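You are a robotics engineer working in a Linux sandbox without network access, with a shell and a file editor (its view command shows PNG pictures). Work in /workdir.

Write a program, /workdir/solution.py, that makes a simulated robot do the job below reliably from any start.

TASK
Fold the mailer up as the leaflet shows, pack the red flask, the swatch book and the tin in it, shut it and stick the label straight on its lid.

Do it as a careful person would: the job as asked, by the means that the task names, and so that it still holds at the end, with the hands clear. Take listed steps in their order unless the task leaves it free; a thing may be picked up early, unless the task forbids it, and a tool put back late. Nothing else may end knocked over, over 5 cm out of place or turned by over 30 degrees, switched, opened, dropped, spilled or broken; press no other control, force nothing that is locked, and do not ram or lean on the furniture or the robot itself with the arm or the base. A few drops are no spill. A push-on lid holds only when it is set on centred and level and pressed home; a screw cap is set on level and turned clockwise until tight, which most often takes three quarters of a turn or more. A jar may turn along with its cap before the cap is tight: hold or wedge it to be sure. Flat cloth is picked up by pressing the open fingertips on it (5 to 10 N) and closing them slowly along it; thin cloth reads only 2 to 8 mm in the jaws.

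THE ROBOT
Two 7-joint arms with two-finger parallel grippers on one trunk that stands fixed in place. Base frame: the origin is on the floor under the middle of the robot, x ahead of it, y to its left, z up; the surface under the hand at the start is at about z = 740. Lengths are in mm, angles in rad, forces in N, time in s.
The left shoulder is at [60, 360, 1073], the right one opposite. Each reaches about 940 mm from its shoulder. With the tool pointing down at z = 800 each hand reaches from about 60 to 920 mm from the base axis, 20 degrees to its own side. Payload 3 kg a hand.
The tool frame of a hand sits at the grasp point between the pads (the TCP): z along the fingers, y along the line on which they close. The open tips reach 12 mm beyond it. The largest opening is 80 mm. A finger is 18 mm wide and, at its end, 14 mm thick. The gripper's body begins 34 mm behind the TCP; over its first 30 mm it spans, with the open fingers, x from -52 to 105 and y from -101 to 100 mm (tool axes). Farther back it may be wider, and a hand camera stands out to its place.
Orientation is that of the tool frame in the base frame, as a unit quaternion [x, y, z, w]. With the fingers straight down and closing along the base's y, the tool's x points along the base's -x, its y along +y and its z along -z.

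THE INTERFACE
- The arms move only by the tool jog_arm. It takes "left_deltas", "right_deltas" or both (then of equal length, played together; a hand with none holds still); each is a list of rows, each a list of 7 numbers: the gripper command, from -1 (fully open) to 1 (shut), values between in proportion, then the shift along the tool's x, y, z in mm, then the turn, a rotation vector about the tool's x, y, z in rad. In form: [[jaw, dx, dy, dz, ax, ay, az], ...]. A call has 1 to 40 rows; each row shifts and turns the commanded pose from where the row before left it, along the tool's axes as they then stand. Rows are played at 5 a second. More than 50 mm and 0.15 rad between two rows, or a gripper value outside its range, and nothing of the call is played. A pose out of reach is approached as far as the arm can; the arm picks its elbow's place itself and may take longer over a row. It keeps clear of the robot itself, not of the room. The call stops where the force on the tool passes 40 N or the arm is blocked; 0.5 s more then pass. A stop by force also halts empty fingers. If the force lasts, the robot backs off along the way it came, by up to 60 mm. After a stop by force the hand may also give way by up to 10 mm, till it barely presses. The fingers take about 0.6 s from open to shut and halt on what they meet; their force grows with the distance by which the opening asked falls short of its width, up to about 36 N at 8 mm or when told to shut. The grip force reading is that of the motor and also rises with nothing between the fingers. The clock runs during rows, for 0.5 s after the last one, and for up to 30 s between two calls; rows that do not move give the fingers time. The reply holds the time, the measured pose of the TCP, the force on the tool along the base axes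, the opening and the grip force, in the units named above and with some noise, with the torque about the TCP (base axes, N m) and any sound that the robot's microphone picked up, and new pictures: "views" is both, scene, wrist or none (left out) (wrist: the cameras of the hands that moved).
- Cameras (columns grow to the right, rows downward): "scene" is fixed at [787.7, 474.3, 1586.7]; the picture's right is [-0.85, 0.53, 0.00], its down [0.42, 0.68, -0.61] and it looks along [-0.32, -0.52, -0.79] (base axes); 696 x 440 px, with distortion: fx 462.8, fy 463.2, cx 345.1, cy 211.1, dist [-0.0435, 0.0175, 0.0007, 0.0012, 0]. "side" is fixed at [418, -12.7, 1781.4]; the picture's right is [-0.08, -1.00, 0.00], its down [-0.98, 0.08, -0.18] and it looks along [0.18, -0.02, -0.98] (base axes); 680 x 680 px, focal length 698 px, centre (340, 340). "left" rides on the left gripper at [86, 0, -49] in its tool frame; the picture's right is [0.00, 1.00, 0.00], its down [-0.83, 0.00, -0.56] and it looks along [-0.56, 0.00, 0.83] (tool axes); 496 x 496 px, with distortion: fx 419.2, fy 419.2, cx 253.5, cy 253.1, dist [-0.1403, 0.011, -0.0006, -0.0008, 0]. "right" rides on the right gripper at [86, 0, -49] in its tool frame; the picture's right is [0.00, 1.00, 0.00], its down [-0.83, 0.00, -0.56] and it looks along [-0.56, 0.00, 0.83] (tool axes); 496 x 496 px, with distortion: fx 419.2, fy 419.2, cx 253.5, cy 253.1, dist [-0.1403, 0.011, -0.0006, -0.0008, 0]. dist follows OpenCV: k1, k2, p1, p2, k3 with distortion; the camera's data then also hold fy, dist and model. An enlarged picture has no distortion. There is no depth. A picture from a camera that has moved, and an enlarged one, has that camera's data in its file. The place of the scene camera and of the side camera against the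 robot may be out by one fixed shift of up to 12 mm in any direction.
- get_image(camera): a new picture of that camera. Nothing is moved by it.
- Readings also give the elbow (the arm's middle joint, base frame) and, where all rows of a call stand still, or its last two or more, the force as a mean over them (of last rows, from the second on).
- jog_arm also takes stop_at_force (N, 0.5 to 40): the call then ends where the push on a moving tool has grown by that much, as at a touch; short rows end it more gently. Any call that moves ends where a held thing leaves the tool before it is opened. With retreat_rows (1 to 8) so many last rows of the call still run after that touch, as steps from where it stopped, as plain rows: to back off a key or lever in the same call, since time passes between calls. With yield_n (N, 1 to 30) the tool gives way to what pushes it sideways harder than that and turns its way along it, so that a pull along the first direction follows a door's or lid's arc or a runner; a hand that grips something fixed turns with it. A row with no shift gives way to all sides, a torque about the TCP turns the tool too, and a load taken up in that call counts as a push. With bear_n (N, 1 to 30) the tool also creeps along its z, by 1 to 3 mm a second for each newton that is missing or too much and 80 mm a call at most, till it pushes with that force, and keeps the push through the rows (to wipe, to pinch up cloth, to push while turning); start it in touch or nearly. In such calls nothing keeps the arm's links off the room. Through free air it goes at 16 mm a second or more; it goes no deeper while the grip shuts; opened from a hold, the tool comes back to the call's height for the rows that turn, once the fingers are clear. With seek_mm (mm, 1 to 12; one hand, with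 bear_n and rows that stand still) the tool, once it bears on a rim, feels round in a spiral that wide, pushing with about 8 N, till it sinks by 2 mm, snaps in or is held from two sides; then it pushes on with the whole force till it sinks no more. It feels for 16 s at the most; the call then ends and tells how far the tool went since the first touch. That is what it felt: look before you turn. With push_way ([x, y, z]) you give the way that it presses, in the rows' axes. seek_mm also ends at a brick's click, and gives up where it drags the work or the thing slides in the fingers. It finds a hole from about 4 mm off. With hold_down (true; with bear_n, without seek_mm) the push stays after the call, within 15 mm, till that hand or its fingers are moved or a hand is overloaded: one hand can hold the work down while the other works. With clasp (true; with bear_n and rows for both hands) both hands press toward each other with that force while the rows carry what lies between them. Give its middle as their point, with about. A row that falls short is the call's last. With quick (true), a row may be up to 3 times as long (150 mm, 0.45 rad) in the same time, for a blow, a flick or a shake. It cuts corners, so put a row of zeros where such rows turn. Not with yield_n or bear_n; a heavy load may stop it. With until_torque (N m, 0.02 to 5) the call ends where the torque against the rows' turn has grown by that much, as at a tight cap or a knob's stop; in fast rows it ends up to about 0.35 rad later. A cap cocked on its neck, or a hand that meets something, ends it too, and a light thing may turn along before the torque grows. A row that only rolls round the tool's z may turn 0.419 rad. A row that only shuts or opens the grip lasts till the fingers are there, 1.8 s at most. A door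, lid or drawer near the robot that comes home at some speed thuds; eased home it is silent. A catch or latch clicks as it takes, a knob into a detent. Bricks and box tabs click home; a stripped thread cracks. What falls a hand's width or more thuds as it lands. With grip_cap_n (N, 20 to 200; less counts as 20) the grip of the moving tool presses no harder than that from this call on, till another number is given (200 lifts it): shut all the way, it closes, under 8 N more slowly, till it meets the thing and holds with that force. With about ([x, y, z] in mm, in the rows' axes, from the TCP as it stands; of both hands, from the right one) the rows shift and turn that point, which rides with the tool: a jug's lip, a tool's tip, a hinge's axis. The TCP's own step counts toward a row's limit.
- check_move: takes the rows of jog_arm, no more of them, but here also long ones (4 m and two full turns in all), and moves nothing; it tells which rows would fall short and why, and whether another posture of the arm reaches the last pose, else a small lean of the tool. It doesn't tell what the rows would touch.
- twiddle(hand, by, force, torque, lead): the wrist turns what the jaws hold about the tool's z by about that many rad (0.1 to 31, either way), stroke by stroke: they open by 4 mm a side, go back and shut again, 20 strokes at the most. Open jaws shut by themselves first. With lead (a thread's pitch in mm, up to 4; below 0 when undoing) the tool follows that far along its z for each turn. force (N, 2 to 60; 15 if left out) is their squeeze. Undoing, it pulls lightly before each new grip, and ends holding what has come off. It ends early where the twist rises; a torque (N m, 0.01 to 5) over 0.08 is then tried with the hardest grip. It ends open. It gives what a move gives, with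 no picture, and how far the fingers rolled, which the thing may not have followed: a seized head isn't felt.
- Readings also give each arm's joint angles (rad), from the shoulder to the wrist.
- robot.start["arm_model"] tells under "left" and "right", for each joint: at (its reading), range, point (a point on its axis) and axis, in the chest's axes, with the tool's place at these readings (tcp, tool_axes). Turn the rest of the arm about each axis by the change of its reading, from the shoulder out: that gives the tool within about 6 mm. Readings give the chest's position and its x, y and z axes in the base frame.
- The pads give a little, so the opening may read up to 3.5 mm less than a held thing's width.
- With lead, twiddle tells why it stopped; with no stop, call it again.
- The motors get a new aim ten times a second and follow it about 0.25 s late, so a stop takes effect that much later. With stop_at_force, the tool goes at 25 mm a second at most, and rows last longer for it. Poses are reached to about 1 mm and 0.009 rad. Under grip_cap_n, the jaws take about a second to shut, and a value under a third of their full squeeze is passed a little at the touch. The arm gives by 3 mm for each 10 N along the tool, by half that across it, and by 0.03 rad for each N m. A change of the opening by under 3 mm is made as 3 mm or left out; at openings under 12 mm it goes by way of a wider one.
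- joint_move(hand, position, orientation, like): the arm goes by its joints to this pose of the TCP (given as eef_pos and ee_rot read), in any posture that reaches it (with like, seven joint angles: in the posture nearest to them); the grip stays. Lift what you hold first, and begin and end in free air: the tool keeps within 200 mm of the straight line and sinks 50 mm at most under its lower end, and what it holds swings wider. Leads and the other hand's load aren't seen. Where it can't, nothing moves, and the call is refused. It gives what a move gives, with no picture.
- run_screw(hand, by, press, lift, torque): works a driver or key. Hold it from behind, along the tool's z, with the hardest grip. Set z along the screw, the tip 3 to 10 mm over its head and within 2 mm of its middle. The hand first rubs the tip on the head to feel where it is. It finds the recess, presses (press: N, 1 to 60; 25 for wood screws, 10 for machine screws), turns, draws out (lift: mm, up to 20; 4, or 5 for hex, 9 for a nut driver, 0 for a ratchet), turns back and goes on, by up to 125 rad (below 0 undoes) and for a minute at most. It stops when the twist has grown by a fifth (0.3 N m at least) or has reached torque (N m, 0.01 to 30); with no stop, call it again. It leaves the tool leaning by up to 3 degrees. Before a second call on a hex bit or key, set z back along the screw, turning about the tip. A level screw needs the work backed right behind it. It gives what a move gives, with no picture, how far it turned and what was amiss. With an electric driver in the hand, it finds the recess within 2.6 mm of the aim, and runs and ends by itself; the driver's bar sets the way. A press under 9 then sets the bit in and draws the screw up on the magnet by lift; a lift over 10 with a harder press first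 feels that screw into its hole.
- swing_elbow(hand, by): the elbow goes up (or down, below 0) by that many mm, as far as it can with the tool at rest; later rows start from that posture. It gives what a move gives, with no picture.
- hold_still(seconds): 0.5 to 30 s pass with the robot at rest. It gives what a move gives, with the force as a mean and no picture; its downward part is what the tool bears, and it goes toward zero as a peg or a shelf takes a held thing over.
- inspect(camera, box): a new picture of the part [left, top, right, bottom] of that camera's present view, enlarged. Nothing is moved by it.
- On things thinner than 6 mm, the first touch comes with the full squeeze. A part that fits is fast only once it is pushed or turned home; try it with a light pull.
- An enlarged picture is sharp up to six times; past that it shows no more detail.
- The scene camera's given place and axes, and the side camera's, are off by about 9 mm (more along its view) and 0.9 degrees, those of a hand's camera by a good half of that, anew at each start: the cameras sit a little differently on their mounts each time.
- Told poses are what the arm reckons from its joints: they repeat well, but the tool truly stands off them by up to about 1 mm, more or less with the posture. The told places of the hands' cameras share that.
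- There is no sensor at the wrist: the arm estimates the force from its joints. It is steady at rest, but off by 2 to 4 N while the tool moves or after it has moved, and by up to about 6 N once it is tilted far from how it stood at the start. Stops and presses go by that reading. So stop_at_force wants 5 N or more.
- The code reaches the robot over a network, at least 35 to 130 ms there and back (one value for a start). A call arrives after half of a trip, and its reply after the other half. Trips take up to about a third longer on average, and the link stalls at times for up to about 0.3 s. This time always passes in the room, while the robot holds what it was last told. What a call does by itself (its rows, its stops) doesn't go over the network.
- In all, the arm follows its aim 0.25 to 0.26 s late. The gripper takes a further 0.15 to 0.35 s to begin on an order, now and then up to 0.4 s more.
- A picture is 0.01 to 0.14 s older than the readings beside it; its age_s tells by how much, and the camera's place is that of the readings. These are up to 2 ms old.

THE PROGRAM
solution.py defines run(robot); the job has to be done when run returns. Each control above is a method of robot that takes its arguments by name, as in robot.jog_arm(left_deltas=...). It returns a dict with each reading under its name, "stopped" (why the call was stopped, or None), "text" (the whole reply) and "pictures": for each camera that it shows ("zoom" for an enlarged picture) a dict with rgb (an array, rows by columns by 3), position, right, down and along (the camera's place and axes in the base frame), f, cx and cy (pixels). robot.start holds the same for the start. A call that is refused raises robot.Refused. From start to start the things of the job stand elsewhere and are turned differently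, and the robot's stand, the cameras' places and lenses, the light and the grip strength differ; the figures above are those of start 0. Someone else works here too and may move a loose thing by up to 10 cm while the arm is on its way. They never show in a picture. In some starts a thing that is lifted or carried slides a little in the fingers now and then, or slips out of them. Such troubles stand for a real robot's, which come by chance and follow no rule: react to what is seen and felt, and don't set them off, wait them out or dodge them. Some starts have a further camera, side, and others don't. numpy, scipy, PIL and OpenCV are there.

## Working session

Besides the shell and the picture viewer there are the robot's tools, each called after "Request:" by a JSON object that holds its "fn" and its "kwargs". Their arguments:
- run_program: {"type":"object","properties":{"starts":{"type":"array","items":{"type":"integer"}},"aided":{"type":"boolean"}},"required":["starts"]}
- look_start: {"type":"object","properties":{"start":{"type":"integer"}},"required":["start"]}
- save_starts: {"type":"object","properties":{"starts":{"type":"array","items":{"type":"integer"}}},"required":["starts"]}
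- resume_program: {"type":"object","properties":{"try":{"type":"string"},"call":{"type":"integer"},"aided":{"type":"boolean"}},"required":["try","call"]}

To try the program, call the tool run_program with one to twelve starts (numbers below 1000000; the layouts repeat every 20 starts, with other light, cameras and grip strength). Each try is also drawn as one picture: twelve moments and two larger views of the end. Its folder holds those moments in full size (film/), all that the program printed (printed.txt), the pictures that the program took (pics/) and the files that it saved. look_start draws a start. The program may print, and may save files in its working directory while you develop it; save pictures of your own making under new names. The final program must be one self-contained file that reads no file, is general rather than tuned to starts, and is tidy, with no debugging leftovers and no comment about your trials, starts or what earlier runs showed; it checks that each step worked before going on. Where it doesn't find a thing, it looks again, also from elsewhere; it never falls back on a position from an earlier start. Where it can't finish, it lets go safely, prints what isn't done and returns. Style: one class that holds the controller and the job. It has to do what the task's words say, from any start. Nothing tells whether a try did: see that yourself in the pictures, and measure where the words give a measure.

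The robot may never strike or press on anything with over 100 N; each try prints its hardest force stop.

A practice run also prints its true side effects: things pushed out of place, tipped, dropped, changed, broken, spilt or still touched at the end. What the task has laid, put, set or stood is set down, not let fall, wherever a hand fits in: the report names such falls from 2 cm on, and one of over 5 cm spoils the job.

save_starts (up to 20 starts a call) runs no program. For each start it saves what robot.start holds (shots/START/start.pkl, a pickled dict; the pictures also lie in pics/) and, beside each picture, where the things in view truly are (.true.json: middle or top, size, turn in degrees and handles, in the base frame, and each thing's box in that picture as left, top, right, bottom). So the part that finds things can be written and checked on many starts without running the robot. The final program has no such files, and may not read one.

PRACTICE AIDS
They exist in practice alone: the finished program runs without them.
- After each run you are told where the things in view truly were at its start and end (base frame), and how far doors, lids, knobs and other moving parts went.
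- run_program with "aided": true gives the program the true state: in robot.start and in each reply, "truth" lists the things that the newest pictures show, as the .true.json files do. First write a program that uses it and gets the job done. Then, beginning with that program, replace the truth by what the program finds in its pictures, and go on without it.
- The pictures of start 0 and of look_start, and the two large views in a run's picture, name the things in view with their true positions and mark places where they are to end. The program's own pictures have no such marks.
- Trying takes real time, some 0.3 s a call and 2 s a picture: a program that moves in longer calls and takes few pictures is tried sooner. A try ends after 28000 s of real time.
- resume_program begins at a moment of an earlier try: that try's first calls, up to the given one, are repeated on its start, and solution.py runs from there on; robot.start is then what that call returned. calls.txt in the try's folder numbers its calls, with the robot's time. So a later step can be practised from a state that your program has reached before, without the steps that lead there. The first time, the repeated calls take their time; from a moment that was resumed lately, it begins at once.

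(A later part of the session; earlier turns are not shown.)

```bash
cd /workdir; cat src/50_motion.py
```

```text
class MailerJob:
    """The controller of both arms and the job itself."""

    tries = 4                                            # how often a step is tried

    def __init__(self, robot):
        self.robot = robot
        self.state = dict(robot.start)
        self.aim = {h: self.measured(h) for h in HANDS}
        self.jaws = {h: self.state[h + "_opening"] for h in HANDS}
        self.arms = {h: self.build_arm(h) for h in HANDS}
        self.mount = {h: np.zeros(6) for h in HANDS}     # how each camera sits off its told place
        self.place = np.zeros(3)                         # x, y and yaw of the mailer
        self.angles = dict.fromkeys(CREASES, 0.0)
        self.tint = {}                                   # the table's colour in each camera
        self.things = {}                                 # x, y and yaw of what lies on the table
        self.last_hand, self.holder = "left", None       # the hand that moved last, and that holds the mailer
        self.clicked, self.troubled = False, False
        self.edge, self.room = None, None                # the table's front edge and its free room

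    # ------------------------------------------------------------------ a model of the arms

    def measured(self, hand):
        return pose(self.state[hand + "_eef_pos"],
                    Rotation.from_quat(self.state[hand + "_ee_rot"]).as_matrix())

    def posture(self, hand):
        """The arm's joint angles, as a list of one posture."""
        return np.array([self.state[hand + "_joint angles"]], float)

    def build_arm(self, hand):
        """The joints of an arm, and balls that fill its links."""
        model, chest = self.robot.start["arm_model"][hand], vec(*self.state["chest position"])
        points, axes = np.array(model["point"]) + chest, np.array(model["axis"], float)
        axes /= np.linalg.norm(axes, axis=1)[:, None]
        twists, ranges = np.zeros((7, 1, 4, 4)), np.array(model["range"], float)
        twists[:, 0, :3, :3], twists[:, 0, :3, 3] = np.cross(np.eye(3), axes[:, None]), np.cross(points, axes)
        ranges[3, 0] = STRETCHED
        tool = pose(np.array(model["tcp"]) + chest, spin(rotvec(np.array(model["tool_axes"]).T)))
        inward, forward, up = SIDE[hand] * axes[5], SIDE[hand] * axes[4], -tool[:3, 2]
        wrist, flange = points[4], points[6]
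        rods = [(2, points[0], points[2], 62),
                (3, points[3] - 45 * axes[3], points[3] + 45 * axes[3], 60),
                (4, wrist - 384 * forward, wrist - 230 * forward, 56),
                (4, wrist - 220 * forward + 30 * inward, wrist + 80 * inward, 50),
                (5, wrist, flange + 107 * up, 50), (5, flange + 112 * up, flange + 20 * up, 46)]
        rods += [(6, apply(tool, a), apply(tool, b), radius) for a, b, radius in HAND_RODS]
        balls = np.array([(link, *middle, radius) for link, a, b, radius in rods for middle in
                          np.linspace(a, b, int(np.linalg.norm(b - a) / 25) + 2)])
        return {"rest": np.array(model["at"]), "ranges": ranges, "points": points, "axes": axes, "twists": twists,
                "tool": tool, "links": balls[:, 0].astype(int), "middles": balls[:, 1:4], "radii": balls[:, 4]}

    def links(self, hand, postures):
        """For each posture: how far each link is moved from where the arm's model has it."""
        angles, twists = (postures - self.arms[hand]["rest"]).T[..., None, None], self.arms[hand]["twists"]
        steps = np.eye(4) + np.sin(angles) * twists + (1 - np.cos(angles)) * (twists @ twists)
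        return np.stack(list(itertools.accumulate(steps, np.matmul)), axis=1)

    def balls(self, hand, postures):
        """For each posture: the middles of the balls that fill the arm."""
        frames = self.links(hand, postures)[:, self.arms[hand]["links"], :3]
        return np.einsum("knij,nj->kni", frames[..., :3], self.arms[hand]["middles"]) + frames[..., 3]

    def follow(self, hand, goal, postures):
        """The postures after the least move that takes the tool to a nearby pose, and which get there."""
        arm = self.arms[hand]
        for _ in range(12):
            frames = self.links(hand, postures)
            tools = frames[:, -1] @ arm["tool"]
            errors = np.hstack([(goal[:3, 3] - tools[:, :3, 3]) / 300,
                                rotvec(goal[:3, :3] @ tools[:, :3, :3].swapaxes(1, 2))])
            there = np.abs(errors).max(axis=1) < 0.01
            if there.all():
                break
            axes, points = (np.einsum("knij,nj->kni", frames[..., :3, :3], arm[k]) for k in ("axes", "points"))
            slopes = np.dstack([np.cross(axes, tools[:, None, :3, 3] - frames[..., :3, 3] - points) / 300, axes])
            steps = slopes @ np.linalg.solve(slopes.swapaxes(1, 2) @ slopes + 1e-4 * np.eye(6), errors[..., None])
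            postures = postures + steps[..., 0] * 0.2 / np.abs(steps).max(axis=1).clip(0.2)
        return postures, there

    def leeway(self, hand, postures):
        """For each posture: how far the joints are from their ends and the wrist from the table; 1 is ample."""
        arm = self.arms[hand]
        spare = np.minimum(postures - arm["ranges"][:, 0], arm["ranges"][:, 1] - postures).min(axis=1)
        height = (self.balls(hand, postures)[..., 2] - arm["radii"])[:, arm["links"] < 6].min(axis=1) - TABLE
        return np.minimum((spare - 0.03) / 0.32, (height - 8) / 30)

    def arm_gap(self, hand, postures, others):
        """For each posture and each of the other arm: how far they are apart; hands may come nearer."""
        mine, theirs = self.balls(hand, postures), self.balls(OTHER[hand], others)
        radii = self.arms[hand]["radii"] - 18 * (self.arms[hand]["links"] > 4)
        gaps = cdist(mine.reshape(-1, 3), theirs.reshape(-1, 3)).reshape(*mine.shape[:2], *theirs.shape[:2])
        return (gaps - radii[:, None, None] - radii).min(axis=(1, 3))

    def postures_for(self, hand, tool):
        """Postures that reach a pose, with the elbow in many places."""
        postures, low = np.array(ramp(ELBOWS, (7, 7, 7))), self.arms[hand]["ranges"][6, 0]
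        for goal in self.route(hand, self.parked(hand), tool)[1::2] + [tool]:
            postures, _ = self.follow(hand, goal, postures)
        postures[:, 6] = low + (postures[:, 6] - low) % (2 * np.pi)
        return postures

    def rehearse(self, hand, path, others):
        """Postures over the start of a path and at its end, and their strain beside each of the other arm's."""
        def strain(share):
            return np.where(share > 0, 200 * (1 - share).clip(0) ** 2, np.inf)

        path = [only_pose(step) for step in path]
        top = over(path[0])
        starts = postures = self.postures_for(hand, top)
        leeway, gap = np.ones(len(starts)), np.full((len(starts), len(others)), np.inf)
        for goal in [top, between(top, path[0], 0.35), between(top, path[0], 0.7), *path]:
            postures, there = self.follow(hand, goal, postures)
            leeway = np.minimum(leeway, there * self.leeway(hand, postures))
            starts, postures, gap, leeway = (values[leeway > 0] for values in (starts, postures, gap, leeway))
            if not len(starts):
                break
            gap = np.minimum(gap, self.arm_gap(hand, postures, others))
        return starts, postures, strain(leeway)[:, None] + strain((gap - 10) / 50)

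    def plan(self, hand, path, then=(), frame=np.eye(4)):
        """The least strain of a path, and the postures to begin it in, the best first.

        then lists paths that the other hand takes while this one stays at the end of its own.
        """
        starts, ends, strains = self.rehearse(hand, posed(frame, path), self.posture(OTHER[hand]))
        strains = strains[:, 0] + 2 * np.abs(starts - self.posture(hand)).max(axis=1) + 3 * np.abs(starts[:, 2])
        for later in then:
            if np.isfinite(strains).any():
                strains += self.rehearse(OTHER[hand], posed(frame, later), ends)[2].min(axis=0, initial=np.inf)
        return strains.min(initial=np.inf), starts[np.argsort(strains)[:np.isfinite(strains).sum()]]

    def choose(self, options, failure):
        """The best choice among options (cost, works, choice), a work being what plan takes.

        After trouble, the next best get a chance.
        """
        best, choice = np.inf, None
        for cost, works, option in sorted(options, key=lambda option: option[0]):
            cost += self.troubled * np.random.uniform(0, 40)
            for done, work in enumerate(works):
                cost += self.plan(*work)[0] if cost + 6 * (len(works) - done) < best else np.inf
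            if cost < best:
                best, choice = cost, option
        if choice is None:
            raise RuntimeError(failure)
        return choice

    # ------------------------------------------------------------------ moving

    def call(self, control, **arguments):
        reply = getattr(self.robot, control)(**arguments)
        self.state.update(reply)
        self.clicked |= any("heard" in line and "click" in line for line in reply.get("text", "").splitlines())
        return reply

    def cut(self, hand, path, mm, rad):
        """Cuts a path into steps (pose, opening) that are mm and rad apart at the most."""
        steps = [(self.aim[hand], self.jaws[hand])]
        for goal in path:
            start, before = steps[-1]
            goal, opening = goal if isinstance(goal, tuple) else (goal, before)
            count = int(max(np.divide(apart(start, goal), (mm, rad))) - 1e-6) + 1
            steps += [(between(start, goal, part), before + part * (opening - before))
                      for part in np.arange(1, count + 1) / count]
        return steps[1:]

    def rows(self, hand, steps):
        rows, start = [], self.aim[hand]
        for goal, opening in steps:
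            step, start = np.linalg.inv(start) @ goal, goal
            rows.append([float(v) for v in (np.clip(1 - opening / 40, -1, 1), *step[:3, 3], *rotvec(step[:3, :3]))])
        return rows

    def move(self, hand, path=None, opening=None, frame=np.eye(4), mm=40, rad=0.14, wait=0, loaded=False):
        """Moves a hand to a step or along a path of them; the jaws go to opening as it sets off.

        It goes on past a few poses that are out of reach and, unless the hand is loaded, where card
        slides out of the fingers.  Any other stop raises RuntimeError.
        """
        path = [self.aim[hand]] if path is None else posed(frame, path)
        self.jaws[hand], self.last_hand = self.jaws[hand] if opening is None else opening, hand
        steps, other, hitches = self.cut(hand, path, mm, rad), OTHER[hand], 0
        steps += steps[-1:] * wait
        while steps:
            reply = self.call("jog_arm", **{hand + "_deltas": self.rows(hand, steps[:40])})
            stopped, row = reply["stopped"], re.search(r"(?:stopped in|the arm can:) row (\d+)", reply["text"])
            done = min(int(row[1]) if row else 40, len(steps))
            (self.aim[hand], self.jaws[hand]), steps = steps[done - 1], steps[done - bool(stopped):]
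            if not (stopped or row):
                continue
            self.aim[hand], hitches = self.measured(hand), hitches + 1
            if stopped:
                held, self.aim[other] = self.aim[other], self.measured(other)
                if loaded or "left the tool" not in stopped:
                    raise RuntimeError(stopped)
                if self.distance(other, held) > 2:
                    self.move(other, held, mm=2)
            if hitches > 4:
                raise RuntimeError("a path is out of reach")
            steps = self.cut(hand, steps, mm + 0.01, rad + 0.001)
        if self.distance(hand, path[-1]) > 20:
            self.aim[hand] = self.measured(hand)
            raise RuntimeError("a pose is out of reach")

    def distance(self, hand, step):
        return apart(self.measured(hand), only_pose(step))[0]

    def work(self, hand, path, opening=None, **options):
        """Like move, with the poses in the mailer's frame."""
        self.move(hand, path, opening, on_table(*self.place), **options)

    def grip(self, hand, opening):
        """Opens or shuts the jaws; returns how far apart they end."""
        self.move(hand, opening=opening, wait=4)
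        return self.state[hand + "_opening"]

    def dwell(self, seconds):
        """Keeps a crease bent, so that it springs back less."""
        self.call("hold_still", seconds=seconds)

    def route(self, hand, start, goal):
        """A way from pose to pose that turns the wrist the way its last joint allows."""
        def tilt_and_yaw(frame):
            fingers = frame[:3, 2]
            axis = np.cross((0, 0, -1), fingers)
            tilt = axis / (np.linalg.norm(axis) + 1e-9) * np.arccos(np.clip(-fingers[2], -1, 1))
            stop = heading(frame[:3, 3] - self.arms[hand]["points"][0]) + 45 * SIDE[hand]
            return np.r_[frame[:3, 3], tilt, stop + (heading(spin(-tilt) @ frame[:3, 0]) - stop) % 360]

        a, b = tilt_and_yaw(start), tilt_and_yaw(goal)
        count = int(np.linalg.norm((b - a) / vec(120, 120, 120, 0.4, 0.4, 0.4, 24))) + 1
        return [pose(k[:3], spin(k[3:6]) @ upright(k[6])) for k in np.linspace(a, b, count + 1)[1:]]

    def travel(self, hand, path, opening=None, then=(), frame=np.eye(4)):
        """Goes up, across in the posture that suits a path best, and down to that path's first step."""
        postures, first = self.plan(hand, path, then, frame)[1], posed(frame, path)[0]
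        postures = postures if len(postures) else self.plan(hand, [first])[1]
        first, opening = first if isinstance(first, tuple) else (first, opening)
        top = over(first)
        if self.aim[hand][2, 3] < TRAVEL_HEIGHT - 1:
            self.move(hand, over(self.aim[hand]), mm=48)
        for like in postures[:6:2]:
            with contextlib.suppress(self.robot.Refused):
                reply = self.call("joint_move", hand=hand, position=top[:3, 3].tolist(), like=like.tolist(),
                                  orientation=Rotation.from_matrix(top[:3, :3]).as_quat().tolist())
                self.aim[hand], self.last_hand = top, hand
                if reply["stopped"]:
                    self.aim = {h: self.measured(h) for h in HANDS}
                    raise RuntimeError(reply["stopped"])
                break
        else:
            self.move(hand, self.route(hand, self.aim[hand], top), mm=48)
        if first[2, 3] < TRAVEL_HEIGHT or opening not in (None, self.jaws[hand]):
            self.move(hand, first, opening, mm=48)

    def go(self, hand, path, opening=None, then=()):
        """Like travel, with the poses in the mailer's frame."""
        self.travel(hand, path, opening, then, on_table(*self.place))

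    def feel(self, hand, start, way, reach=12):
        """How far a hand goes from a pose along a way, both in the mailer's frame, until it is held back."""
        direction, lags = turn("z", self.place[2]) @ way, []
        for distance in range(reach):
            self.work(hand, pose(distance * vec(*way)) @ start, mm=3, wait=1)
            lags.append((self.aim[hand] - self.measured(hand))[:3, 3] @ direction)
            if lags[-1] - lags[0] > 1.9:
                return distance - (lags[-1] - lags[0])
        raise RuntimeError("nothing is felt where it is expected")

    def park(self, *hands):
        for hand in sorted(hands, key=lambda hand: hand != self.last_hand):
            if self.distance(hand, self.parked(hand)) > 20:
                self.travel(hand, self.parked(hand))

    @staticmethod
    def parked(hand):
        return pose((480, -500 * SIDE[hand], TABLE + 290), upright(180))

    def withdraw(self):
        """Lets go and brings both hands clear, the one that moved last first."""
        hands, self.holder = (self.last_hand, OTHER[self.last_hand]), None
        for hand in hands:
            if self.measured(hand)[2, 3] < TRAVEL_HEIGHT - 60:
                with contextlib.suppress(RuntimeError):
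                    if self.state[hand + "_opening"] > 1.5:
                        self.grip(hand, min(80, self.state[hand + "_opening"] + 14))
                with contextlib.suppress(RuntimeError):
                    self.move(hand, self.aim[hand] @ pose((0, 0, -30)), mm=5)
        for hand in hands * 3:
            try:
                self.park(hand)
            except RuntimeError:
                away = (self.measured(hand) - self.measured(OTHER[hand]))[:3, 3] * (1, 1, 0)
                with contextlib.suppress(RuntimeError):
                    self.move(hand, pose(40 * away / (np.linalg.norm(away) + 1)) @ self.aim[hand], mm=10)
```

Request:
{"fn": "run_program", "kwargs": {"starts": []}}

```text
refused: 1 to 12 whole numbers below 1000000
```

Request:
{"fn": "resume_program", "kwargs": {"try": "091_start19", "call": 147, "aided": true}}

```text
start 19: the program ran to its end; ended at 667 s after 171 calls; force stops 1, the hardest at 40 N; side effects: proof box front is still touched; picture: runs/094_start19/film.png
truly, at the start (base frame, mm): mailer middle [490.0, -49.0, 741.0], turned -105.0 degrees; red flask middle [392.0, 253.0, 749.0], turned 32.0 degrees; mailer inside top [494.0, -50.0, 743.0], turned -105.0 degrees; swatch book middle [707.0, 218.0, 748.0], turned 13.0 degrees; tin middle [562.0, 371.0, 749.0], turned 67.0 degrees; label middle [512.0, -343.0, 815.0], turned -105.0 degrees; mailer right lid wing middle [627.0, -190.0, 741.0], turned to 0.0 degrees (shut 90.0, open 0.0); mailer right back ear middle [541.0, -181.0, 741.0], turned to 0.0 degrees (shut 90.0, open 0.0); mailer lid middle [651.0, -91.0, 741.0], turned to -0.0 degrees (shut 90.0, open 0.0); mailer back wall middle [572.0, -70.0, 741.0], turned to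 -0.0 degrees (shut 90.0, open 0.0); mailer tuck flap middle [727.0, -110.0, 741.0], turned to -0.0 degrees (shut 90.0, open 0.0); mailer right outer wall middle [460.0, -166.0, 741.0], turned to -0.0 degrees (shut 90.0, open 0.0); mailer right wall top middle [452.0, -196.0, 741.0], turned to 0.0 degrees (shut 90.0, open 0.0); mailer left lid wing middle [678.0, 8.0, 741.0], turned to 0.0 degrees (shut 90.0, open 0.0); mailer right inner wall middle [444.0, -225.0, 741.0], turned to 0.0 degrees (shut 90.0, open 0.0); label feeder middle [555.0, -355.0, 777.0], turned -105.0 degrees
truly, at the end (base frame, mm): mailer middle [585.0, 107.0, 742.0], turned -80.0 degrees; red flask middle [392.0, 253.0, 749.0], turned 32.0 degrees; mailer inside top [589.0, 108.0, 744.0], turned -80.0 degrees; swatch book middle [707.0, 218.0, 748.0], turned 13.0 degrees; tin middle [562.0, 371.0, 749.0], turned 67.0 degrees; label middle [512.0, -343.0, 815.0], turned -105.0 degrees; mailer left front ear middle [536.0, 195.0, 769.0], turned to 78.3 degrees (shut 90.0, open 0.0); mailer right wall top middle [600.0, 18.0, 798.0], turned to 83.1 degrees (shut 90.0, open 0.0); mailer front wall middle [528.0, 97.0, 769.0], turned to 88.6 degrees (shut 90.0, open 0.0); mailer right lid wing middle [674.0, 19.0, 852.0], turned to 0.1 degrees (shut 90.0, open 0.0); mailer right inner wall middle [599.0, 22.0, 771.0], turned to 96.1 degrees (shut 90.0, open 0.0); mailer right outer wall middle [600.0, 15.0, 770.0], turned to 89.5 degrees (shut 90.0, open 0.0); mailer right back ear middle [632.0, 24.0, 770.0], turned to 89.5 degrees (shut 90.0, open 0.0); mailer right front ear middle [568.0, 13.0, 769.0], turned to 89.5 degrees (shut 90.0, open 0.0); mailer left outer wall middle [564.0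, 226.0, 742.0], turned to 0.4 degrees (shut 90.0, open 0.0); mailer left back ear middle [601.0, 205.0, 770.0], turned to 82.0 degrees (shut 90.0, open 0.0)
truly, parts that move: mailer right lid wing turns from 90 (shut) to 0 (open) degrees: 0 at the start, 0 to 0.1 on the way, 0.1 at the end; mailer right back ear turns from 90 (shut) to 0 (open) degrees: 0 at the start, -10.3 to 139.2 on the way, 89.5 at the end; mailer lid turns from 90 (shut) to 0 (open) degrees: -0 at the start, -13.9 to -0 on the way, -13.9 at the end; mailer back wall turns from 90 (shut) to 0 (open) degrees: -0 at the start, -0 to 87.9 on the way, 87.9 at the end; mailer tuck flap turns from 90 (shut) to 0 (open) degrees: -0 at the start, -1.1 to -0 on the way, -0.9 at the end; mailer right outer wall turns from 90 (shut) to 0 (open) degrees: -0 at the start, -0 to 90.5 on the way, 89.5 at the end; mailer right wall top turns from 90 (shut) to 0 (open) degrees: 0 at the start, 0 to 83.1 on the way, 83.1 at the end; mailer left lid wing turns from 90 (shut) to 0 (open) degrees: 0 at the start, 0 to 0.1 on the way, 0 at the end
14 lbe=3.3 lwa=0.1 ba=78.5 [-192.    70.8   30.6] F[0 0 5] o79.6 
21 lbe=7.9 lwa=0.1 ba=82.7 [-192.6   64.2   31.3] F[-2 -1  2] o79.4 
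28 lbe=14.3 lwa=0.1 ba=83.5 [-190.5   59.    33. ] F[-3 -2  2] o79.4 
35 lbe=18.1 lwa=0.1 ba=86.9 [-189.1   54.4   34.1] F[-4 -2  3] o79.4 
42 lbe=24.3 lwa=0.1 ba=86.9 [-186.4   48.9   35.5] F[-4 -2  5] o79.2 
49 lbe=32.7 lwa=0.1 ba=86.9 [-181.8   43.5   36.8] F[-3 -2  3] o79.4 
56 lbe=39.9 lwa=0.1 ba=86.9 [-177.9   38.8   37.4] F[-5 -2  3] o79.2 
63 lbe=48.2 lwa=0.1 ba=86.9 [-172.7   35.    39.2] F[-3 -2  2] o79.4 
70 lbe=55.8 lwa=0.1 ba=86.9 [-168.    31.3   40.6] F[-4 -4  4] o79.4 
77 lbe=64.0 lwa=0.0 ba=86.9 [-162.6   28.    40.3] F[-4 -2  4] o79.4 
84 lbe=72.5 lwa=0.0 ba=86.9 [-156.5   25.    40.2] F[-4 -2  5] o79.4 
91 lbe=81.1 lwa=0.0 ba=86.9 [-150.5   22.7   40.2] F[-2 -2  4] o79.4 
98 lbe=85.9 lwa=0.0 ba=86.9 [-146.9   21.3   40.1] F[-3 -1  2] o79.4 
The mailer is folded, packed, shut and labelled.
22:29:42
```

```bash
cd /workdir; ls runs | tail -3; cat src/60_see.py src/65_things.py
```

```text
092_start19
093_start19
094_start19

    # ------------------------------------------------------------------ seeing the mailer

    def snap(self, hand):
        """A picture from a hand, undistorted and balanced so that the table is grey."""
        shot = self.call("get_image", camera=hand)["pictures"][hand]
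        focal = shot["f"]
        lens = np.array([[focal, 0, shot["cx"]], [0, shot.get("fy", focal), shot["cy"]], [0, 0, 1]])
        plain = np.array([[focal, 0, CANVAS / 2], [0, focal, CANVAS / 2], [0, 0, 1]])
        maps = cv2.initUndistortRectifyMap(lens, np.array(shot.get("dist", np.zeros(5)), float), None,
                                           plain, (CANVAS, CANVAS), cv2.CV_32FC1)
        raw = shot["rgb"].astype(np.float32)
        if hand not in self.tint:
            light = raw[raw[..., 1] >= np.median(raw[..., 1])] + 1
            self.tint[hand] = np.median(light / light[:, 1:2], axis=0)
        raw /= self.tint[hand] * np.percentile(raw[..., 1], 80)
        rgb = cv2.remap(raw, *maps, cv2.INTER_LINEAR, borderMode=cv2.BORDER_REPLICATE)
        red, green, blue = cv2.split(rgb)
        axes = np.column_stack([shot[k] for k in ("right", "down", "along")])
        view = {"hand": hand, "rgb": rgb, "focal": focal, "told": pose(shot["position"], spin(rotvec(axes))),
                "card": (red - blue) / (red + blue + 0.1) / CARD_HUE}
        hidden = 1 - cv2.remap(np.ones(raw.shape[:2], np.uint8), *maps, cv2.INTER_NEAREST)
        self.hide_robot(view, hidden)
        view["hidden"] = cv2.dilate(hidden, np.ones((7, 7), np.uint8))
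        view["card"][cv2.blur(red - 1.9 * green, (3, 3)) > 0.05] = 0
        return view

    def camera(self, view, mount=None):
        mount = self.mount[view["hand"]] if mount is None else mount
        return view["told"] @ pose(mount[:3], spin(np.radians(mount[3:]))), view["focal"]

    def hide_robot(self, view, mask):
        """Marks the parts of a picture that show the fingers or the other arm."""
        camera, other = self.camera(view), OTHER[view["hand"]]
        for hand in HANDS:
            gap = self.state[hand + "_opening"] / 2
            for sign in (-1, 1):
                finger = [(x, sign * (gap + y), z) for x in (-12, 12)
                          for y, z in ((-2, 14), (17, 14), (-2, -40), (30, -40))]
                corners = apply(self.measured(hand), finger)
                if np.all((corners - camera[0][:3, 3]) @ camera[0][:3, 2] > 15):
                    fill_hull(mask, project(camera, corners))
        middles, radii = self.balls(other, self.posture(other))[0], self.arms[other]["radii"]
        depths = (middles - camera[0][:3, 3]) @ camera[0][:3, 2]
        for pixel, depth, radius in zip(project(camera, middles), depths, radii):
            if depth > radius:
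                cv2.circle(mask, tuple(int(v) for v in pixel), int(1.15 * camera[1] * radius / depth), 1, -1)

    def overlap(self, views, place, angles):
        """How well the mailer, so placed and folded, covers what is card and nothing else."""
        total = 0.0
        for view in views:
            if "votes" not in view:
                votes = (np.clip(view["card"], 0.25, 0.75) - 0.5) * 4 * (1 - view["hidden"])
                view["votes"] = cv2.resize(votes, None, fx=0.5, fy=0.5, interpolation=cv2.INTER_AREA)
            total += float((view["votes"] * silhouette(self.camera(view), place, angles, 0.5)).sum())
        return total

    def match_edges(self, view, camera, place, angles, reach):
        """Points on the mailer's outline, their normals, and how far out along them the card ends."""
        pixels = project(camera, placed(EDGES, place, angles))
        way = project(camera, placed(EDGES, place, angles, 1)) - pixels
        normals = way[:, ::-1] * (1, -1) / (np.linalg.norm(way, axis=1, keepdims=True) + 1e-9)
        probes = pixels[:, None] + normals[:, None] * vec(-3.5, -2, -0.7, 0.7, 2, 3.5)[:, None]
        inside = pick_pixels(silhouette(camera, place, angles, 3), 3 * probes + 1, how=cv2.INTER_NEAREST)
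        flip = (inside == (0, 0, 0, 1, 1, 1)).all(axis=1)
        normals[flip] *= -1
        usable = flip | (inside == (1, 1, 1, 0, 0, 0)).all(axis=1)
        usable &= (np.linalg.norm(way, axis=1) > 0.3) & (pick_pixels(view["hidden"], probes, 1).max(axis=1) == 0)
        index = np.flatnonzero(usable)
        if not len(index):
            return index, normals[index], pixels[index], np.zeros(0)
        steps = np.arange(-reach - 2, reach + 2.1, 0.5)
        lines = pixels[index, None] + normals[index, None] * steps[:, None]
        card = pick_pixels(view["card"], lines) - 0.5
        ends = (card[:, 4:-5] > 0) & (card[:, 5:-4] <= 0) & (card[:, :-9] > 0.15) & (card[:, 9:] < -0.1)
        ends &= pick_pixels(view["hidden"], lines, 1)[:, 9:] == 0
        found = steps[4:-5] + 0.5 * card[:, 4:-5] / np.maximum(card[:, 4:-5] - card[:, 5:-4], 1e-6)
        found = np.where(ends, found, 999)
        return index, normals[index], pixels[index], found[np.arange(len(index)), np.abs(found).argmin(axis=1)]

    def fit(self, views, slack, reaches=(12, 8, 5, 3, 3), calibrate=False):
        """Fits the mailer's outline to the pictures; returns the share of it that was found.

        slack tells how far each crease may be off.  To calibrate fits the cameras' mounts too.
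        """
        def unpack(x):
            return x[:3], dict(zip(CREASES, x[3:-12])), dict(zip(HANDS, x[-12:].reshape(2, 6)))

        def residuals(x):
            place, angles, mounts = unpack(x)
            return np.concatenate([
                ((project(self.camera(v, mounts[v["hand"]]), placed(EDGES[index], place, angles))
                  - pixels) * normals).sum(axis=1) - found
                for v, (index, normals, pixels, found) in zip(views, matches)])

        prior = np.r_[self.place, list(self.angles.values()), self.mount["left"], self.mount["right"]]
        spread = np.r_[20, 20, 8, [slack.get(c, 0) for c in CREASES], calibrate * np.tile([4, 4, 4, .4, .4, .4], 2)]
        free, x = np.flatnonzero(spread), prior.copy()
        for reach in reaches:
            place, angles, mounts = unpack(x)
            matches = [self.match_edges(v, self.camera(v, mounts[v["hand"]]), place, angles, reach) for v in views]
            error = residuals(x)
            slopes = np.column_stack([(residuals(x + 0.05 * np.eye(len(x))[k]) - error) / 0.05 for k in free])
            step = np.zeros(len(free))
            for _ in range(5):
                weights = (np.abs(error) < 99) / (1 + ((error + slopes @ step) / (0.25 * reach)) ** 2) / 3
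                step = -np.linalg.solve((slopes.T * weights) @ slopes + np.diag(spread[free] ** -2.0),
                                        (slopes.T * weights) @ error + (x - prior)[free] / spread[free] ** 2)
            x[free] += step
        self.place, self.angles, self.mount = unpack(x)
        return np.sum(np.abs(error + slopes @ step) < 1.5) / max(len(error), 60)

    def find_blank(self, views):
        """Searches the whole table for the flat blank; returns how much of it was seen."""
        step, middle, half = 6, on_table(500, 0, 0), (600, 780)
        votes = sum(seen_from_above((np.clip(v["card"], 0.25, 0.75) - 0.5) * 4 * (1 - v["hidden"]),
                                    self.camera(v), middle, *half, step) for v in views).clip(-1, 1)
        best = (-1, None)
        for yaw in range(0, 360, 6):
            shape = np.zeros((101, 101), np.uint8)
            corners = placed(CORNERS, (0, 0, yaw), dict.fromkeys(CREASES, 0))[:, 1::-1] / step + 50
            for panel in range(len(PANELS)):
                fill_hull(shape, corners[CORNERS[:, 0] == panel])
            pattern = 1.5 * shape - 0.5 * cv2.dilate(shape, np.ones((7, 7), np.uint8))
            scores = cv2.matchTemplate(votes.astype(np.float32), pattern.astype(np.float32), cv2.TM_CCORR)
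            _, score, _, (column, row) = cv2.minMaxLoc(scores / np.abs(pattern).sum())
            if score > best[0]:
                best = (score, vec(500 - half[0] + (row + 50) * step, (column + 50) * step - half[1], wrap(yaw)))
        self.place = best[1]
        return best[0]

    def search(self, views, scan):
        """The place, and the angles of the creases to scan, with which the mailer covers the card best."""
        place, angles = self.place.copy(), dict(self.angles)
        best = self.overlap(views, place, angles)
        for size in (32, 16, 8, 4, 2):
            moves = [(sign * size * move, {}) for move in np.diag([1, 1, 0.4]) for sign in (-1, 1)]
            moves += [(0, {crease: angle}) for crease, choices in scan.items() for angle in choices]
            for _ in range(6):
                before = best
                for shift, change in moves:
                    score = self.overlap(views, place + shift, {**angles, **change})
                    if score > best + 6:
                        best, place, angles = score, place + shift, {**angles, **change}
                if best == before:
                    break
        return place, angles

    def outlooks(self, hand, target, slant, distance, turns):
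        """Yields a picture from each of these directions that the hand can take up."""
        for offset in turns:
            goal = viewpoint(target, 180 + SIDE[hand] * offset, slant, distance)
            if self.plan(hand, [goal])[0] < 100 and goal[0, 3] > LOOK_LIMIT:
                self.travel(hand, goal)
                yield self.snap(hand)

    def look(self, *hands, scan=None):
        """Finds anew where the mailer lies and how it is folded; scan lists angles to try for creases."""
        scan, views = scan or {}, []
        points = placed(CORNERS, self.place, self.angles)
        target = (points.min(axis=0) + points.max(axis=0)) / 2 * (1, 1, 0.7) + (0, 0, 0.3 * TABLE)
        sources = itertools.cycle([self.outlooks(h, target, 30, 440, (65, 125, 95, 30)) for h in hands])
        for _ in range(4 * len(hands)):
            views += itertools.islice(next(sources), 1)
            if len(views) < 2:
                continue
            before = self.place, self.angles
            self.place, self.angles = self.search(views[-2:], scan)
            slack = {c: 12 if c in scan else 1.5 + 0.03 * abs(a) for c, a in self.angles.items()}
            if self.fit(views[-2:], slack, (8, 5, 3, 3)) > 0.5:
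                return
            self.place, self.angles = before
        raise RuntimeError("the mailer isn't seen as expected")

    def approach(self, hand, path, opening=None, then=()):
        """Like go, and makes sure that the mailer is still there."""
        self.go(hand, path, opening, then)
        views, before = [self.snap(hand)], self.place
        place, _ = self.search(views, {})
        gain = self.overlap(views, place, self.angles) - self.overlap(views, before, self.angles)
        if gain > 1500 and np.linalg.norm((place - before) * (1, 1, 2)) > 10:
            self.look(hand)
            if np.linalg.norm((self.place - before) * (1, 1, 2)) > 15:
                raise RuntimeError("the mailer was moved")
            self.go(hand, path, opening, then)

    # ------------------------------------------------------------------ seeing the other things

    def spot(self, name, view, around, half, lift=0):
        """Looks for a thing within half of a point; returns its likeness and its x, y and yaw."""
        colour, height, _ = LOOKS[name]
        image = colour(view["rgb"])
        plain = float(np.median(image))
        image[view["hidden"] > 0] = plain
        place, yaws = vec(*around[:2], 0), np.arange(0, 180 if name == "swatch book" else 360, 8)
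        for reach, step in ((half, 3), ((5, 5), 0.5)):
            patch = seen_from_above(cv2.GaussianBlur(image, (0, 0), step / 3), self.camera(view),
                                    raised(on_table(*place[:2], 0), height + lift),
                                    *(np.add(reach, 68) // step * step), step, plain)
            likeness, offset, yaw = best_match(name, patch, [0] if name == "tin" else yaws, step)
            place, yaws = vec(*(place[:2] + offset), yaw), yaw + np.arange(-5, 5.1, 0.5)
        return likeness, place

    def find_things(self, views, names):
        """Searches the whole table for these things; returns the names of those it didn't find."""
        missed = []
        for name in names:
            likeness, place = max((self.spot(name, v, (520, -200 * SIDE[v["hand"]]), (360, 450)) for v in views),
                                  key=lambda match: match[0])
            if likeness > LIKE:
                self.things[name] = place
            else:
                missed.append(name)
        return missed

    def map_table(self, views):
        """Finds the table's front edge, and the room around all that is neither table nor of the job."""
        free = self.cells(self.place, BLANK, 14)
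        for view in views:
            red, green, blue = cv2.split(cv2.GaussianBlur(view["rgb"], (0, 0), 1.5))
            slope = np.hypot(*np.gradient(np.log(green + 0.1)))
            plain = (slope < 0.016) & (np.abs(red - blue) < 0.15 * green) & (green > 0.4) & (view["hidden"] == 0)
            labels, _ = ndimage.label(ndimage.binary_opening(plain, iterations=2))
            sizes = np.bincount(labels.ravel()) * (np.arange(labels.max() + 1) > 0)
            table = ndimage.binary_dilation((sizes > 0.2 * sizes.max())[labels], iterations=3)
            free |= seen_from_above(table.astype(np.uint8), self.camera(view), MAP_FRAME, *MAP_HALF, CELL) > 0
        self.edge = MAP[np.argmax(free.mean(axis=1) > 0.45), 0, 0]
        for name, place in self.things.items():
            free |= self.cells(place, [footprint(name)], 50 if name == "label" else 25)
        free |= (MAP[..., 0] < self.edge + 15)
        labels, _ = ndimage.label(~free)
        free |= (np.bincount(labels.ravel()) < 40)[labels]
        self.room = ndimage.distance_transform_edt(free) * CELL

    @staticmethod
    def cells(place, zone, margin):
        """The cells of the map that lie in a zone of rectangles, or within margin of it."""
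        x, y, _ = np.moveaxis(apply(np.linalg.inv(on_table(*place)), MAP), 2, 0)
        return np.any([(x > x0 - margin) & (x < x1 + margin) & (y > y0 - margin) & (y < y1 + margin)
                       for x0, x1, y0, y1, _ in zone], axis=0)

    def overview(self, shift=0):
        """A picture from each hand, from high over its half of the table."""
        for hand in (self.last_hand, OTHER[self.last_hand]):
            self.travel(hand, viewpoint((490 + shift, -260 * SIDE[hand], TABLE), 180, 15, 620))
        return [self.snap(hand) for hand in HANDS]

    def locate(self, names, views=None):
        """Finds these things on the table, from elsewhere too where it has to."""
        for shift in (0, 150, 70):
            names = self.find_things(views or self.overview(shift), names)
            views = None
            if not names:
                return
        raise RuntimeError("not found: " + ", ".join(names))

    def survey(self):
        """Finds the blank, uses it to calibrate the hands' cameras, and maps the table."""
        views = self.overview()
        if self.find_blank(views) < 0.6 and self.find_blank(views := self.overview(120)) < 0.6:
            raise RuntimeError("the mailer isn't found")
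        middle, close = apply(on_table(*self.place), (0, 70, 0)), []
        self.park("right")
        for hand in HANDS:
            close += itertools.islice(self.outlooks(hand, middle, 15, 440, (100, -35, 60, 0)), 2)
            self.park(hand)
        self.mount = {hand: np.zeros(6) for hand in HANDS}
        self.fit(views + close, {}, (16, 12, 8, 5, 3, 3), calibrate=True)
        if min(self.fit([view], {}, (3,)) for view in close) < 0.5 or self.fit(close, {}, (3, 3)) < 0.65:
            raise RuntimeError("the pictures of the mailer don't agree")
        self.locate(LOOKS, views)
        self.map_table(views + close)
```

```bash
cd /workdir; cat runs/094_start19/log.txt | cut -c1-220; dev/T 094 19 0 999 rt,rl,ba,rwa | grep -E "latch|fold_side|raise" | cut -c1-170
```

```text
== 4 the right side (call 166, t=343, 22:21)
[174] t=355 look q=0.89 rbe+9 | fr=82 lbe=82 ba=79 lfe=79 li=-14 rbe=-10 err [ 0.5 -0.8  0.1]
  bring [513. -29. -83.] -> [584.  92. -83.] left
[188] t=384 look q=0.92  | fr=87 lbe=82 ba=76 lfe=79 li=-14 rbe=-10 err [-0.1 -0.1 -0.1]
[203] t=432 look q=0.93 rfe+4 | fr=87 rfe=79 lbe=82 ba=76 lfe=79 li=-14 rbe=80 err [ 0.4  0.4 -0.2]
[210] t=452 look q=0.95 rfe+5 rwa-31 | fr=88 rfe=79 lbe=82 rwa=60 ba=75 lfe=79 li=-14 rbe=80 err [ 1.1 -0.2 -0.1]
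  !![224] stopped in row 3 (right hand): the held thing left the tool; the commanded pose is now the measured one
  !![225] stopped in row 1 (right hand): the held thing left the tool; the commanded pose is now the measured one
  !![233] stopped in row 3 (right hand): the force on the tool passed its limit at 40 N (the readings are from after the stop); the commanded pose is now the measured one
[233] t=498 TROUBLE stopped in row 3 (right hand): the force on the tool passed its limit at 40 N (t l:[-54 -59  37] F[-1 -3  1] o3 r:[89  2 27] F[-1 -2  5] o12 | fr=88 rfe=90 lbe=82 rwa=90 rt=62 ba=82 lfe=79 li=-14 rbe=
== 4 the right side (call 242, t=514, 22:26)
[246] t=518 look q=0.95 rwa-34 lfe+4 | fr=82 rfe=80 lbe=82 rwa=86 rt=34 ba=81 lfe=78 li=-14 rbe=80 rl=70 err [-0.6 -1.   0.3]
  bring [586. 107. -80.] -> [586. 107. -80.] left
[258] t=539 look q=0.96 rwa-37 rt+53 lfe+4 rl-63 | fr=87 rfe=84 lbe=82 rwa=86 rt=34 ba=77 lfe=78 li=-14 rbe=80 rl=70 err [ 0.4 -0.6  0.2]
  !![269] stopped in row 3 (right hand): the held thing left the tool; the commanded pose is now the measured one
  ~[315] heard: click, click
[211] raise_side:1575 l:[-55 -58 36] F[-1 -3 5] o3 rwa=60 ba=75 joi gap 244
[212] raise_side:1575 l:[-55 -58 36] F[-1 -4 5] o3 r:[243 0 142] F[-2 0 1] o0 rwa=60 ba=75 g 215
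[213] raise_side:1576 l:[-55 -58 36] F[-1 -3 6] o3 r:[225 0 37] F[-2 -1 1] o0 rwa=28 ba=75 g 221
[214] raise_side:1578 l:[-55 -58 36] F[-2 -4 6] o3 r:[145 0 98] F[1 0 -1] o0 rwa=65 rt=6 ba=75 rl=5 g 165
[215] raise_side:1580 l:[-55 -58 36] F[-2 -1 1] o3 r:[116 0 90] F[0 0 4] o56 rwa=90 rt=20 ba=75 rl=13 g 137
[216] raise_side:1581 l:[-55 -58 36] F[-2 -3 6] o3 r:[98 0 73] F[1 -1 1] o56 rwa=90 rt=54 ba=75 rl=12 g 115
[217] raise_side:1582 l:[-55 -58 36] F[-2 -3 1] o3 r:[81 0 68] F[0 -1 2] o56 rwa=90 rt=66 ba=75 rl=13 g 99
[218] latch:1597 l:[-55 -58 36] F[-1 -2 2] o3 r:[79 0 57] F[-2 0 2] o47 rwa=88 rt=65 ba=76 rl=38 g 89
[219] latch:1597 l:[-55 -58 36] F[-2 -2 0] o3 r:[77 0 50] F[0 -1 4] o41 rwa=89 rt=60 ba=77 rl=63 g 66
[220] latch:1597 l:[-55 -58 36] F[-1 -5 6] o3 r:[79 0 42] F[-1 1 2] o34 rwa=90 rt=52 ba=78 rl=90 g 53
[221] latch:1597 l:[-55 -58 36] F[-1 -4 3] o3 r:[82 1 41] F[0 -1 8] o28 rwa=90 rt=50 ba=78 rl=102 g 52
[222] latch:1597 l:[-55 -58 36] F[-2 -5 4] o3 r:[84 1 40] F[-1 -2 10] o23 rwa=90 rt=50 ba=79 rl=109 g 56
[223] latch:1597 l:[-55 -58 36] F[-2 -5 4] o3 r:[87 0 37] F[0 1 3] o18 rwa=90 rt=52 ba=80 rl=113 g 62
[224] latch:1597 l:[-54 -58 36] F[0 -3 2] o3 r:[89 0 36] F[-1 0 2] o15 rwa=90 rt=50 ba=80 rl=119 g 70
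[225] latch:1597 l:[-54 -58 36] F[1 -3 2] o3 r:[90 0 35] F[-4 -1 0] o14 rwa=90 rt=52 ba=81 rl=119 g 67
[226] latch:1597 l:[-55 -58 36] F[1 -3 2] o3 r:[90 1 35] F[-2 0 3] o10 rwa=90 rt=55 ba=81 rl=122 g 70
[227] latch:1597 l:[-54 -58 37] F[1 -3 2] o2 r:[91 0 35] F[-2 1 2] o10 rwa=90 rt=56 ba=81 rl=121 g 70
[228] latch:1598 l:[-55 -58 36] F[-1 -3 2] o3 r:[90 1 34] F[-1 -2 9] o9 rwa=90 rt=59 ba=81 rl=120 g 68
[229] latch:1605 l:[-55 -58 36] F[-2 -2 1] o3 r:[90 2 34] F[3 -7 24] o9 rwa=90 rt=61 ba=82 rl=119 g 68
[230] latch:1605 l:[-55 -58 36] F[-2 -2 1] o3 r:[90 2 33] F[3 -7 25] o9 rwa=90 rt=61 ba=82 rl=118 g 67
[231] latch:1605 l:[-55 -58 36] F[-2 -2 1] o3 r:[90 2 32] F[2 -6 25] o9 rwa=90 rt=61 ba=82 rl=118 g 67
[232] latch:1605 l:[-55 -58 36] F[-2 -3 1] o3 r:[90 2 31] F[3 -5 26] o9 rwa=90 rt=62 ba=82 rl=118 g 67
[233] latch:1605 l:[-54 -59 37] F[-1 -3 1] o3 r:[89 2 27] F[-1 -2 5] o12 rwa=90 rt=62 ba=82 rl=114 g 66
[263] latch:1597 l:[-55 -58 36] F[-2 -3 2] o3 r:[81 0 56] F[-2 -1 1] o49 rwa=82 rt=36 ba=76 rl=75 g 91
[264] latch:1597 l:[-55 -58 36] F[-2 -3 2] o3 r:[78 0 49] F[0 0 2] o43 rwa=86 rt=41 ba=76 rl=85 g 66
[265] latch:1597 l:[-55 -58 36] F[-3 -5 5] o3 r:[80 0 44] F[1 2 3] o32 rwa=89 rt=42 ba=76 rl=102 g 51
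[266] latch:1597 l:[-54 -58 36] F[-2 -4 1] o3 r:[81 1 43] F[0 -2 12] o29 rwa=90 rt=40 ba=77 rl=109 g 50
[267] latch:1597 l:[-54 -58 36] F[-1 -4 1] o3 r:[84 1 43] F[-1 -2 14] o24 rwa=89 rt=42 ba=77 rl=112 g 56
[268] latch:1597 l:[-54 -58 36] F[-2 -4 1] o3 r:[86 1 41] F[-5 0 14] o18 rwa=90 rt=47 ba=78 rl=115 g 63
[269] latch:1597 l:[-55 -58 36] F[-3 -3 2] o3 r:[90 1 39] F[1 -1 3] o11 rwa=90 rt=51 ba=80 rl=123 g 69
[270] latch:1597 l:[-54 -58 36] F[-3 -5 4] o3 r:[89 2 36] F[-1 0 4] o12 rwa=90 rt=51 ba=80 rl=122 g 69
[271] latch:1597 l:[-55 -58 37] F[-2 -4 2] o3 r:[90 2 36] F[-2 1 4] o10 rwa=90 rt=54 ba=81 rl=122 g 70
[272] latch:1598 l:[-55 -58 36] F[-5 -4 2] o3 r:[90 2 35] F[2 0 9] o9 rwa=90 rt=59 ba=81 rl=120 g 67
[273] latch:1605 l:[-55 -58 36] F[-5 -4 1] o3 r:[90 3 30] F[2 -2 16] o9 rwa=90 rt=61 ba=82 rl=119 g 66
[274] latch:1605 l:[-55 -58 36] F[-5 -4 1] o3 r:[90 3 27] F[2 1 16] o9 rwa=90 rt=61 ba=82 rl=119 g 67
[275] latch:1605 l:[-55 -58 36] F[-6 -3 1] o3 r:[90 3 26] F[4 -3 22] o9 rwa=90 rt=62 ba=82 rl=118 g 66
[276] latch:1605 l:[-55 -58 37] F[-6 -3 1] o3 r:[89 3 26] F[3 -2 26] o9 rwa=90 rt=64 ba=82 rl=116 g 67
[277] latch:1605 l:[-55 -58 36] F[-5 -4 2] o3 r:[89 3 26] F[2 -2 25] o12 rwa=90 rt=69 ba=83 rl=108 g 67
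[278] latch:1605 l:[-55 -58 36] F[-5 -4 2] o3 r:[89 3 26] F[3 -6 28] o11 rwa=90 rt=69 ba=83 rl=109 g 67
[279] latch:1605 l:[-55 -58 36] F[-5 -3 2] o3 r:[89 4 26] F[3 -4 28] o10 rwa=90 rt=69 ba=83 rl=109 g 67
[280] latch:1605 l:[-55 -58 36] F[-5 -3 2] o3 r:[89 4 26] F[3 -4 28] o10 rwa=90 rt=69 ba=83 rl=109 g 65
[281] latch:1605 l:[-55 -58 36] F[-6 -4 2] o3 r:[89 4 26] F[4 -3 29] o10 rwa=90 rt=69 ba=83 rl=109 g 65
[282] latch:1605 l:[-54 -58 36] F[-1 -2 1] o3 r:[90 4 26] F[-3 -2 2] o12 rwa=90 rt=67 ba=83 rl=110 g 65
[283] latch:1605 l:[-54 -58 36] F[-2 -1 2] o3 r:[90 4 26] F[5 -5 27] o11 rwa=90 rt=70 ba=83 rl=108 g 66
[284] latch:1605 l:[-55 -58 36] F[-2 -2 1] o3 r:[90 4 26] F[5 -4 27] o10 rwa=90 rt=70 ba=83 rl=108 g 67
[285] latch:1605 l:[-55 -58 36] F[-3 -2 2] o3 r:[90 4 26] F[5 -4 27] o10 rwa=90 rt=70 ba=83 rl=109 g 67
[286] latch:1605 l:[-55 -58 36] F[-3 -2 2] o3 r:[90 4 26] F[5 -4 27] o10 rwa=90 rt=70 ba=83 rl=109 g 67
[287] latch:1605 l:[-54 -58 36] F[-1 -3 2] o3 r:[90 4 26] F[-2 0 2] o12 rwa=90 rt=66 ba=83 rl=110 g 66
[288] latch:1605 l:[-54 -58 36] F[-2 -2 1] o3 r:[90 4 26] F[6 -4 29] o11 rwa=90 rt=70 ba=83 rl=108 g 66
[289] latch:1605 l:[-55 -58 36] F[-2 -3 1] o3 r:[90 4 26] F[4 -4 27] o11 rwa=90 rt=70 ba=83 rl=108 g 66
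[290] latch:1606 l:[-54 -59 37] F[-3 -5 4] o2 r:[91 1 28] F[-1 3 -2] o9 rwa=90 rt=69 ba=83 rl=111 g 69
[291] latch:1607 l:[-54 -58 36] F[-1 -4 4] o3 r:[91 2 27] F[-1 1 1] o34 rwa=89 rt=59 ba=82 rl=105 g 68
[292] latch:1597 l:[-55 -58 36] F[-4 -3 1] o3 r:[80 1 56] F[0 -1 -1] o48 rwa=85 rt=40 ba=82 rl=72 g 90
[293] latch:1597 l:[-55 -58 36] F[-4 -4 1] o3 r:[76 0 48] F[0 0 2] o41 rwa=89 rt=44 ba=82 rl=81 g 66
[294] latch:1597 l:[-55 -58 36] F[-4 -4 1] o3 r:[79 0 42] F[-1 1 0] o32 rwa=90 rt=50 ba=81 rl=95 g 52
[295] latch:1597 l:[-55 -58 36] F[-3 -4 1] o3 r:[81 1 37] F[0 0 1] o28 rwa=90 rt=54 ba=82 rl=102 g 47
[296] latch:1597 l:[-55 -58 36] F[-3 -3 3] o3 r:[84 0 35] F[1 0 1] o21 rwa=90 rt=55 ba=82 rl=109 g 55
[297] latch:1597 l:[-54 -58 36] F[-3 -3 1] o3 r:[87 0 34] F[0 0 -1] o16 rwa=90 rt=56 ba=82 rl=113 g 62
[298] latch:1597 l:[-55 -58 36] F[-5 -5 4] o3 r:[90 1 33] F[0 -1 2] o10 rwa=90 rt=59 ba=82 rl=119 g 71
[299] latch:1597 l:[-54 -58 36] F[-3 -4 2] o3 r:[90 1 33] F[-2 -2 -1] o10 rwa=90 rt=60 ba=82 rl=120 g 70
[300] latch:1598 l:[-55 -58 36] F[-5 -4 1] o3 r:[89 1 33] F[2 0 6] o9 rwa=90 rt=60 ba=82 rl=119 g 67
[301] latch:1605 l:[-55 -58 36] F[-6 -3 1] o3 r:[89 2 32] F[6 -6 21] o9 rwa=90 rt=61 ba=82 rl=118 g 65
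[302] latch:1605 l:[-55 -58 36] F[-6 -3 1] o3 r:[89 2 31] F[3 -5 22] o9 rwa=90 rt=62 ba=82 rl=118 g 65
[303] latch:1605 l:[-55 -58 36] F[-6 -3 1] o3 r:[89 3 30] F[4 -4 23] o9 rwa=90 rt=63 ba=82 rl=117 g 66
[304] latch:1605 l:[-55 -58 36] F[-6 -3 1] o3 r:[89 3 28] F[5 -4 23] o9 rwa=90 rt=64 ba=82 rl=116 g 65
[305] latch:1605 l:[-54 -58 36] F[-5 -2 1] o3 r:[88 3 26] F[4 -6 24] o12 rwa=90 rt=69 ba=83 rl=108 g 65
[306] latch:1605 l:[-55 -58 36] F[-5 -2 1] o3 r:[89 3 26] F[5 -8 27] o11 rwa=90 rt=70 ba=83 rl=108 g 66
[307] latch:1605 l:[-55 -58 36] F[-5 -1 1] o3 r:[89 3 26] F[5 -8 28] o11 rwa=90 rt=70 ba=83 rl=108 g 66
[308] latch:1605 l:[-55 -58 36] F[-5 -1 1] o3 r:[89 3 26] F[6 -8 28] o11 rwa=90 rt=70 ba=83 rl=108 g 65
[309] latch:1605 l:[-55 -58 36] F[-6 -1 1] o3 r:[89 3 26] F[6 -7 30] o11 rwa=90 rt=70 ba=83 rl=108 g 66
[310] latch:1605 l:[-54 -58 36] F[-4 -5 4] o3 r:[89 4 27] F[0 0 3] o12 rwa=90 rt=64 ba=83 rl=112 g 65
[311] latch:1605 l:[-55 -58 36] F[-4 -3 1] o3 r:[89 4 25] F[6 -3 30] o11 rwa=90 rt=70 ba=83 rl=108 g 66
[312] latch:1605 l:[-55 -58 36] F[-4 -3 1] o3 r:[89 4 25] F[6 -2 30] o11 rwa=90 rt=70 ba=83 rl=108 g 66
[313] latch:1605 l:[-55 -58 36] F[-4 -3 1] o3 r:[89 4 25] F[6 -2 30] o11 rwa=90 rt=70 ba=83 rl=108 g 66
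[314] latch:1605 l:[-55 -58 36] F[-5 -3 1] o3 r:[89 4 25] F[6 -2 30] o10 rwa=90 rt=70 ba=83 rl=108 g 65
[315] latch:1605 l:[-54 -58 36] F[-4 -4 1] o3 r:[88 4 24] F[2 -2 22] o12 rwa=90 rt=83 ba=84 rl=97 g 66
[316] latch:1606 l:[-54 -58 36] F[-2 -4 0] o3 r:[89 0 29] F[0 0 0] o12 rwa=90 rt=83 ba=88 rl=96 g 66
[317] latch:1607 l:[-54 -58 36] F[-1 -4 1] o3 r:[89 0 29] F[-2 0 -1] o34 rwa=90 rt=83 ba=88 rl=96 g 64
[318] fold_side:1628 l:[-54 -58 36] F[-1 -4 0] o3 r:[89 1 109] F[-1 0 0] o34 rwa=90 rt=83 ba=88 rl=96 g 83
```

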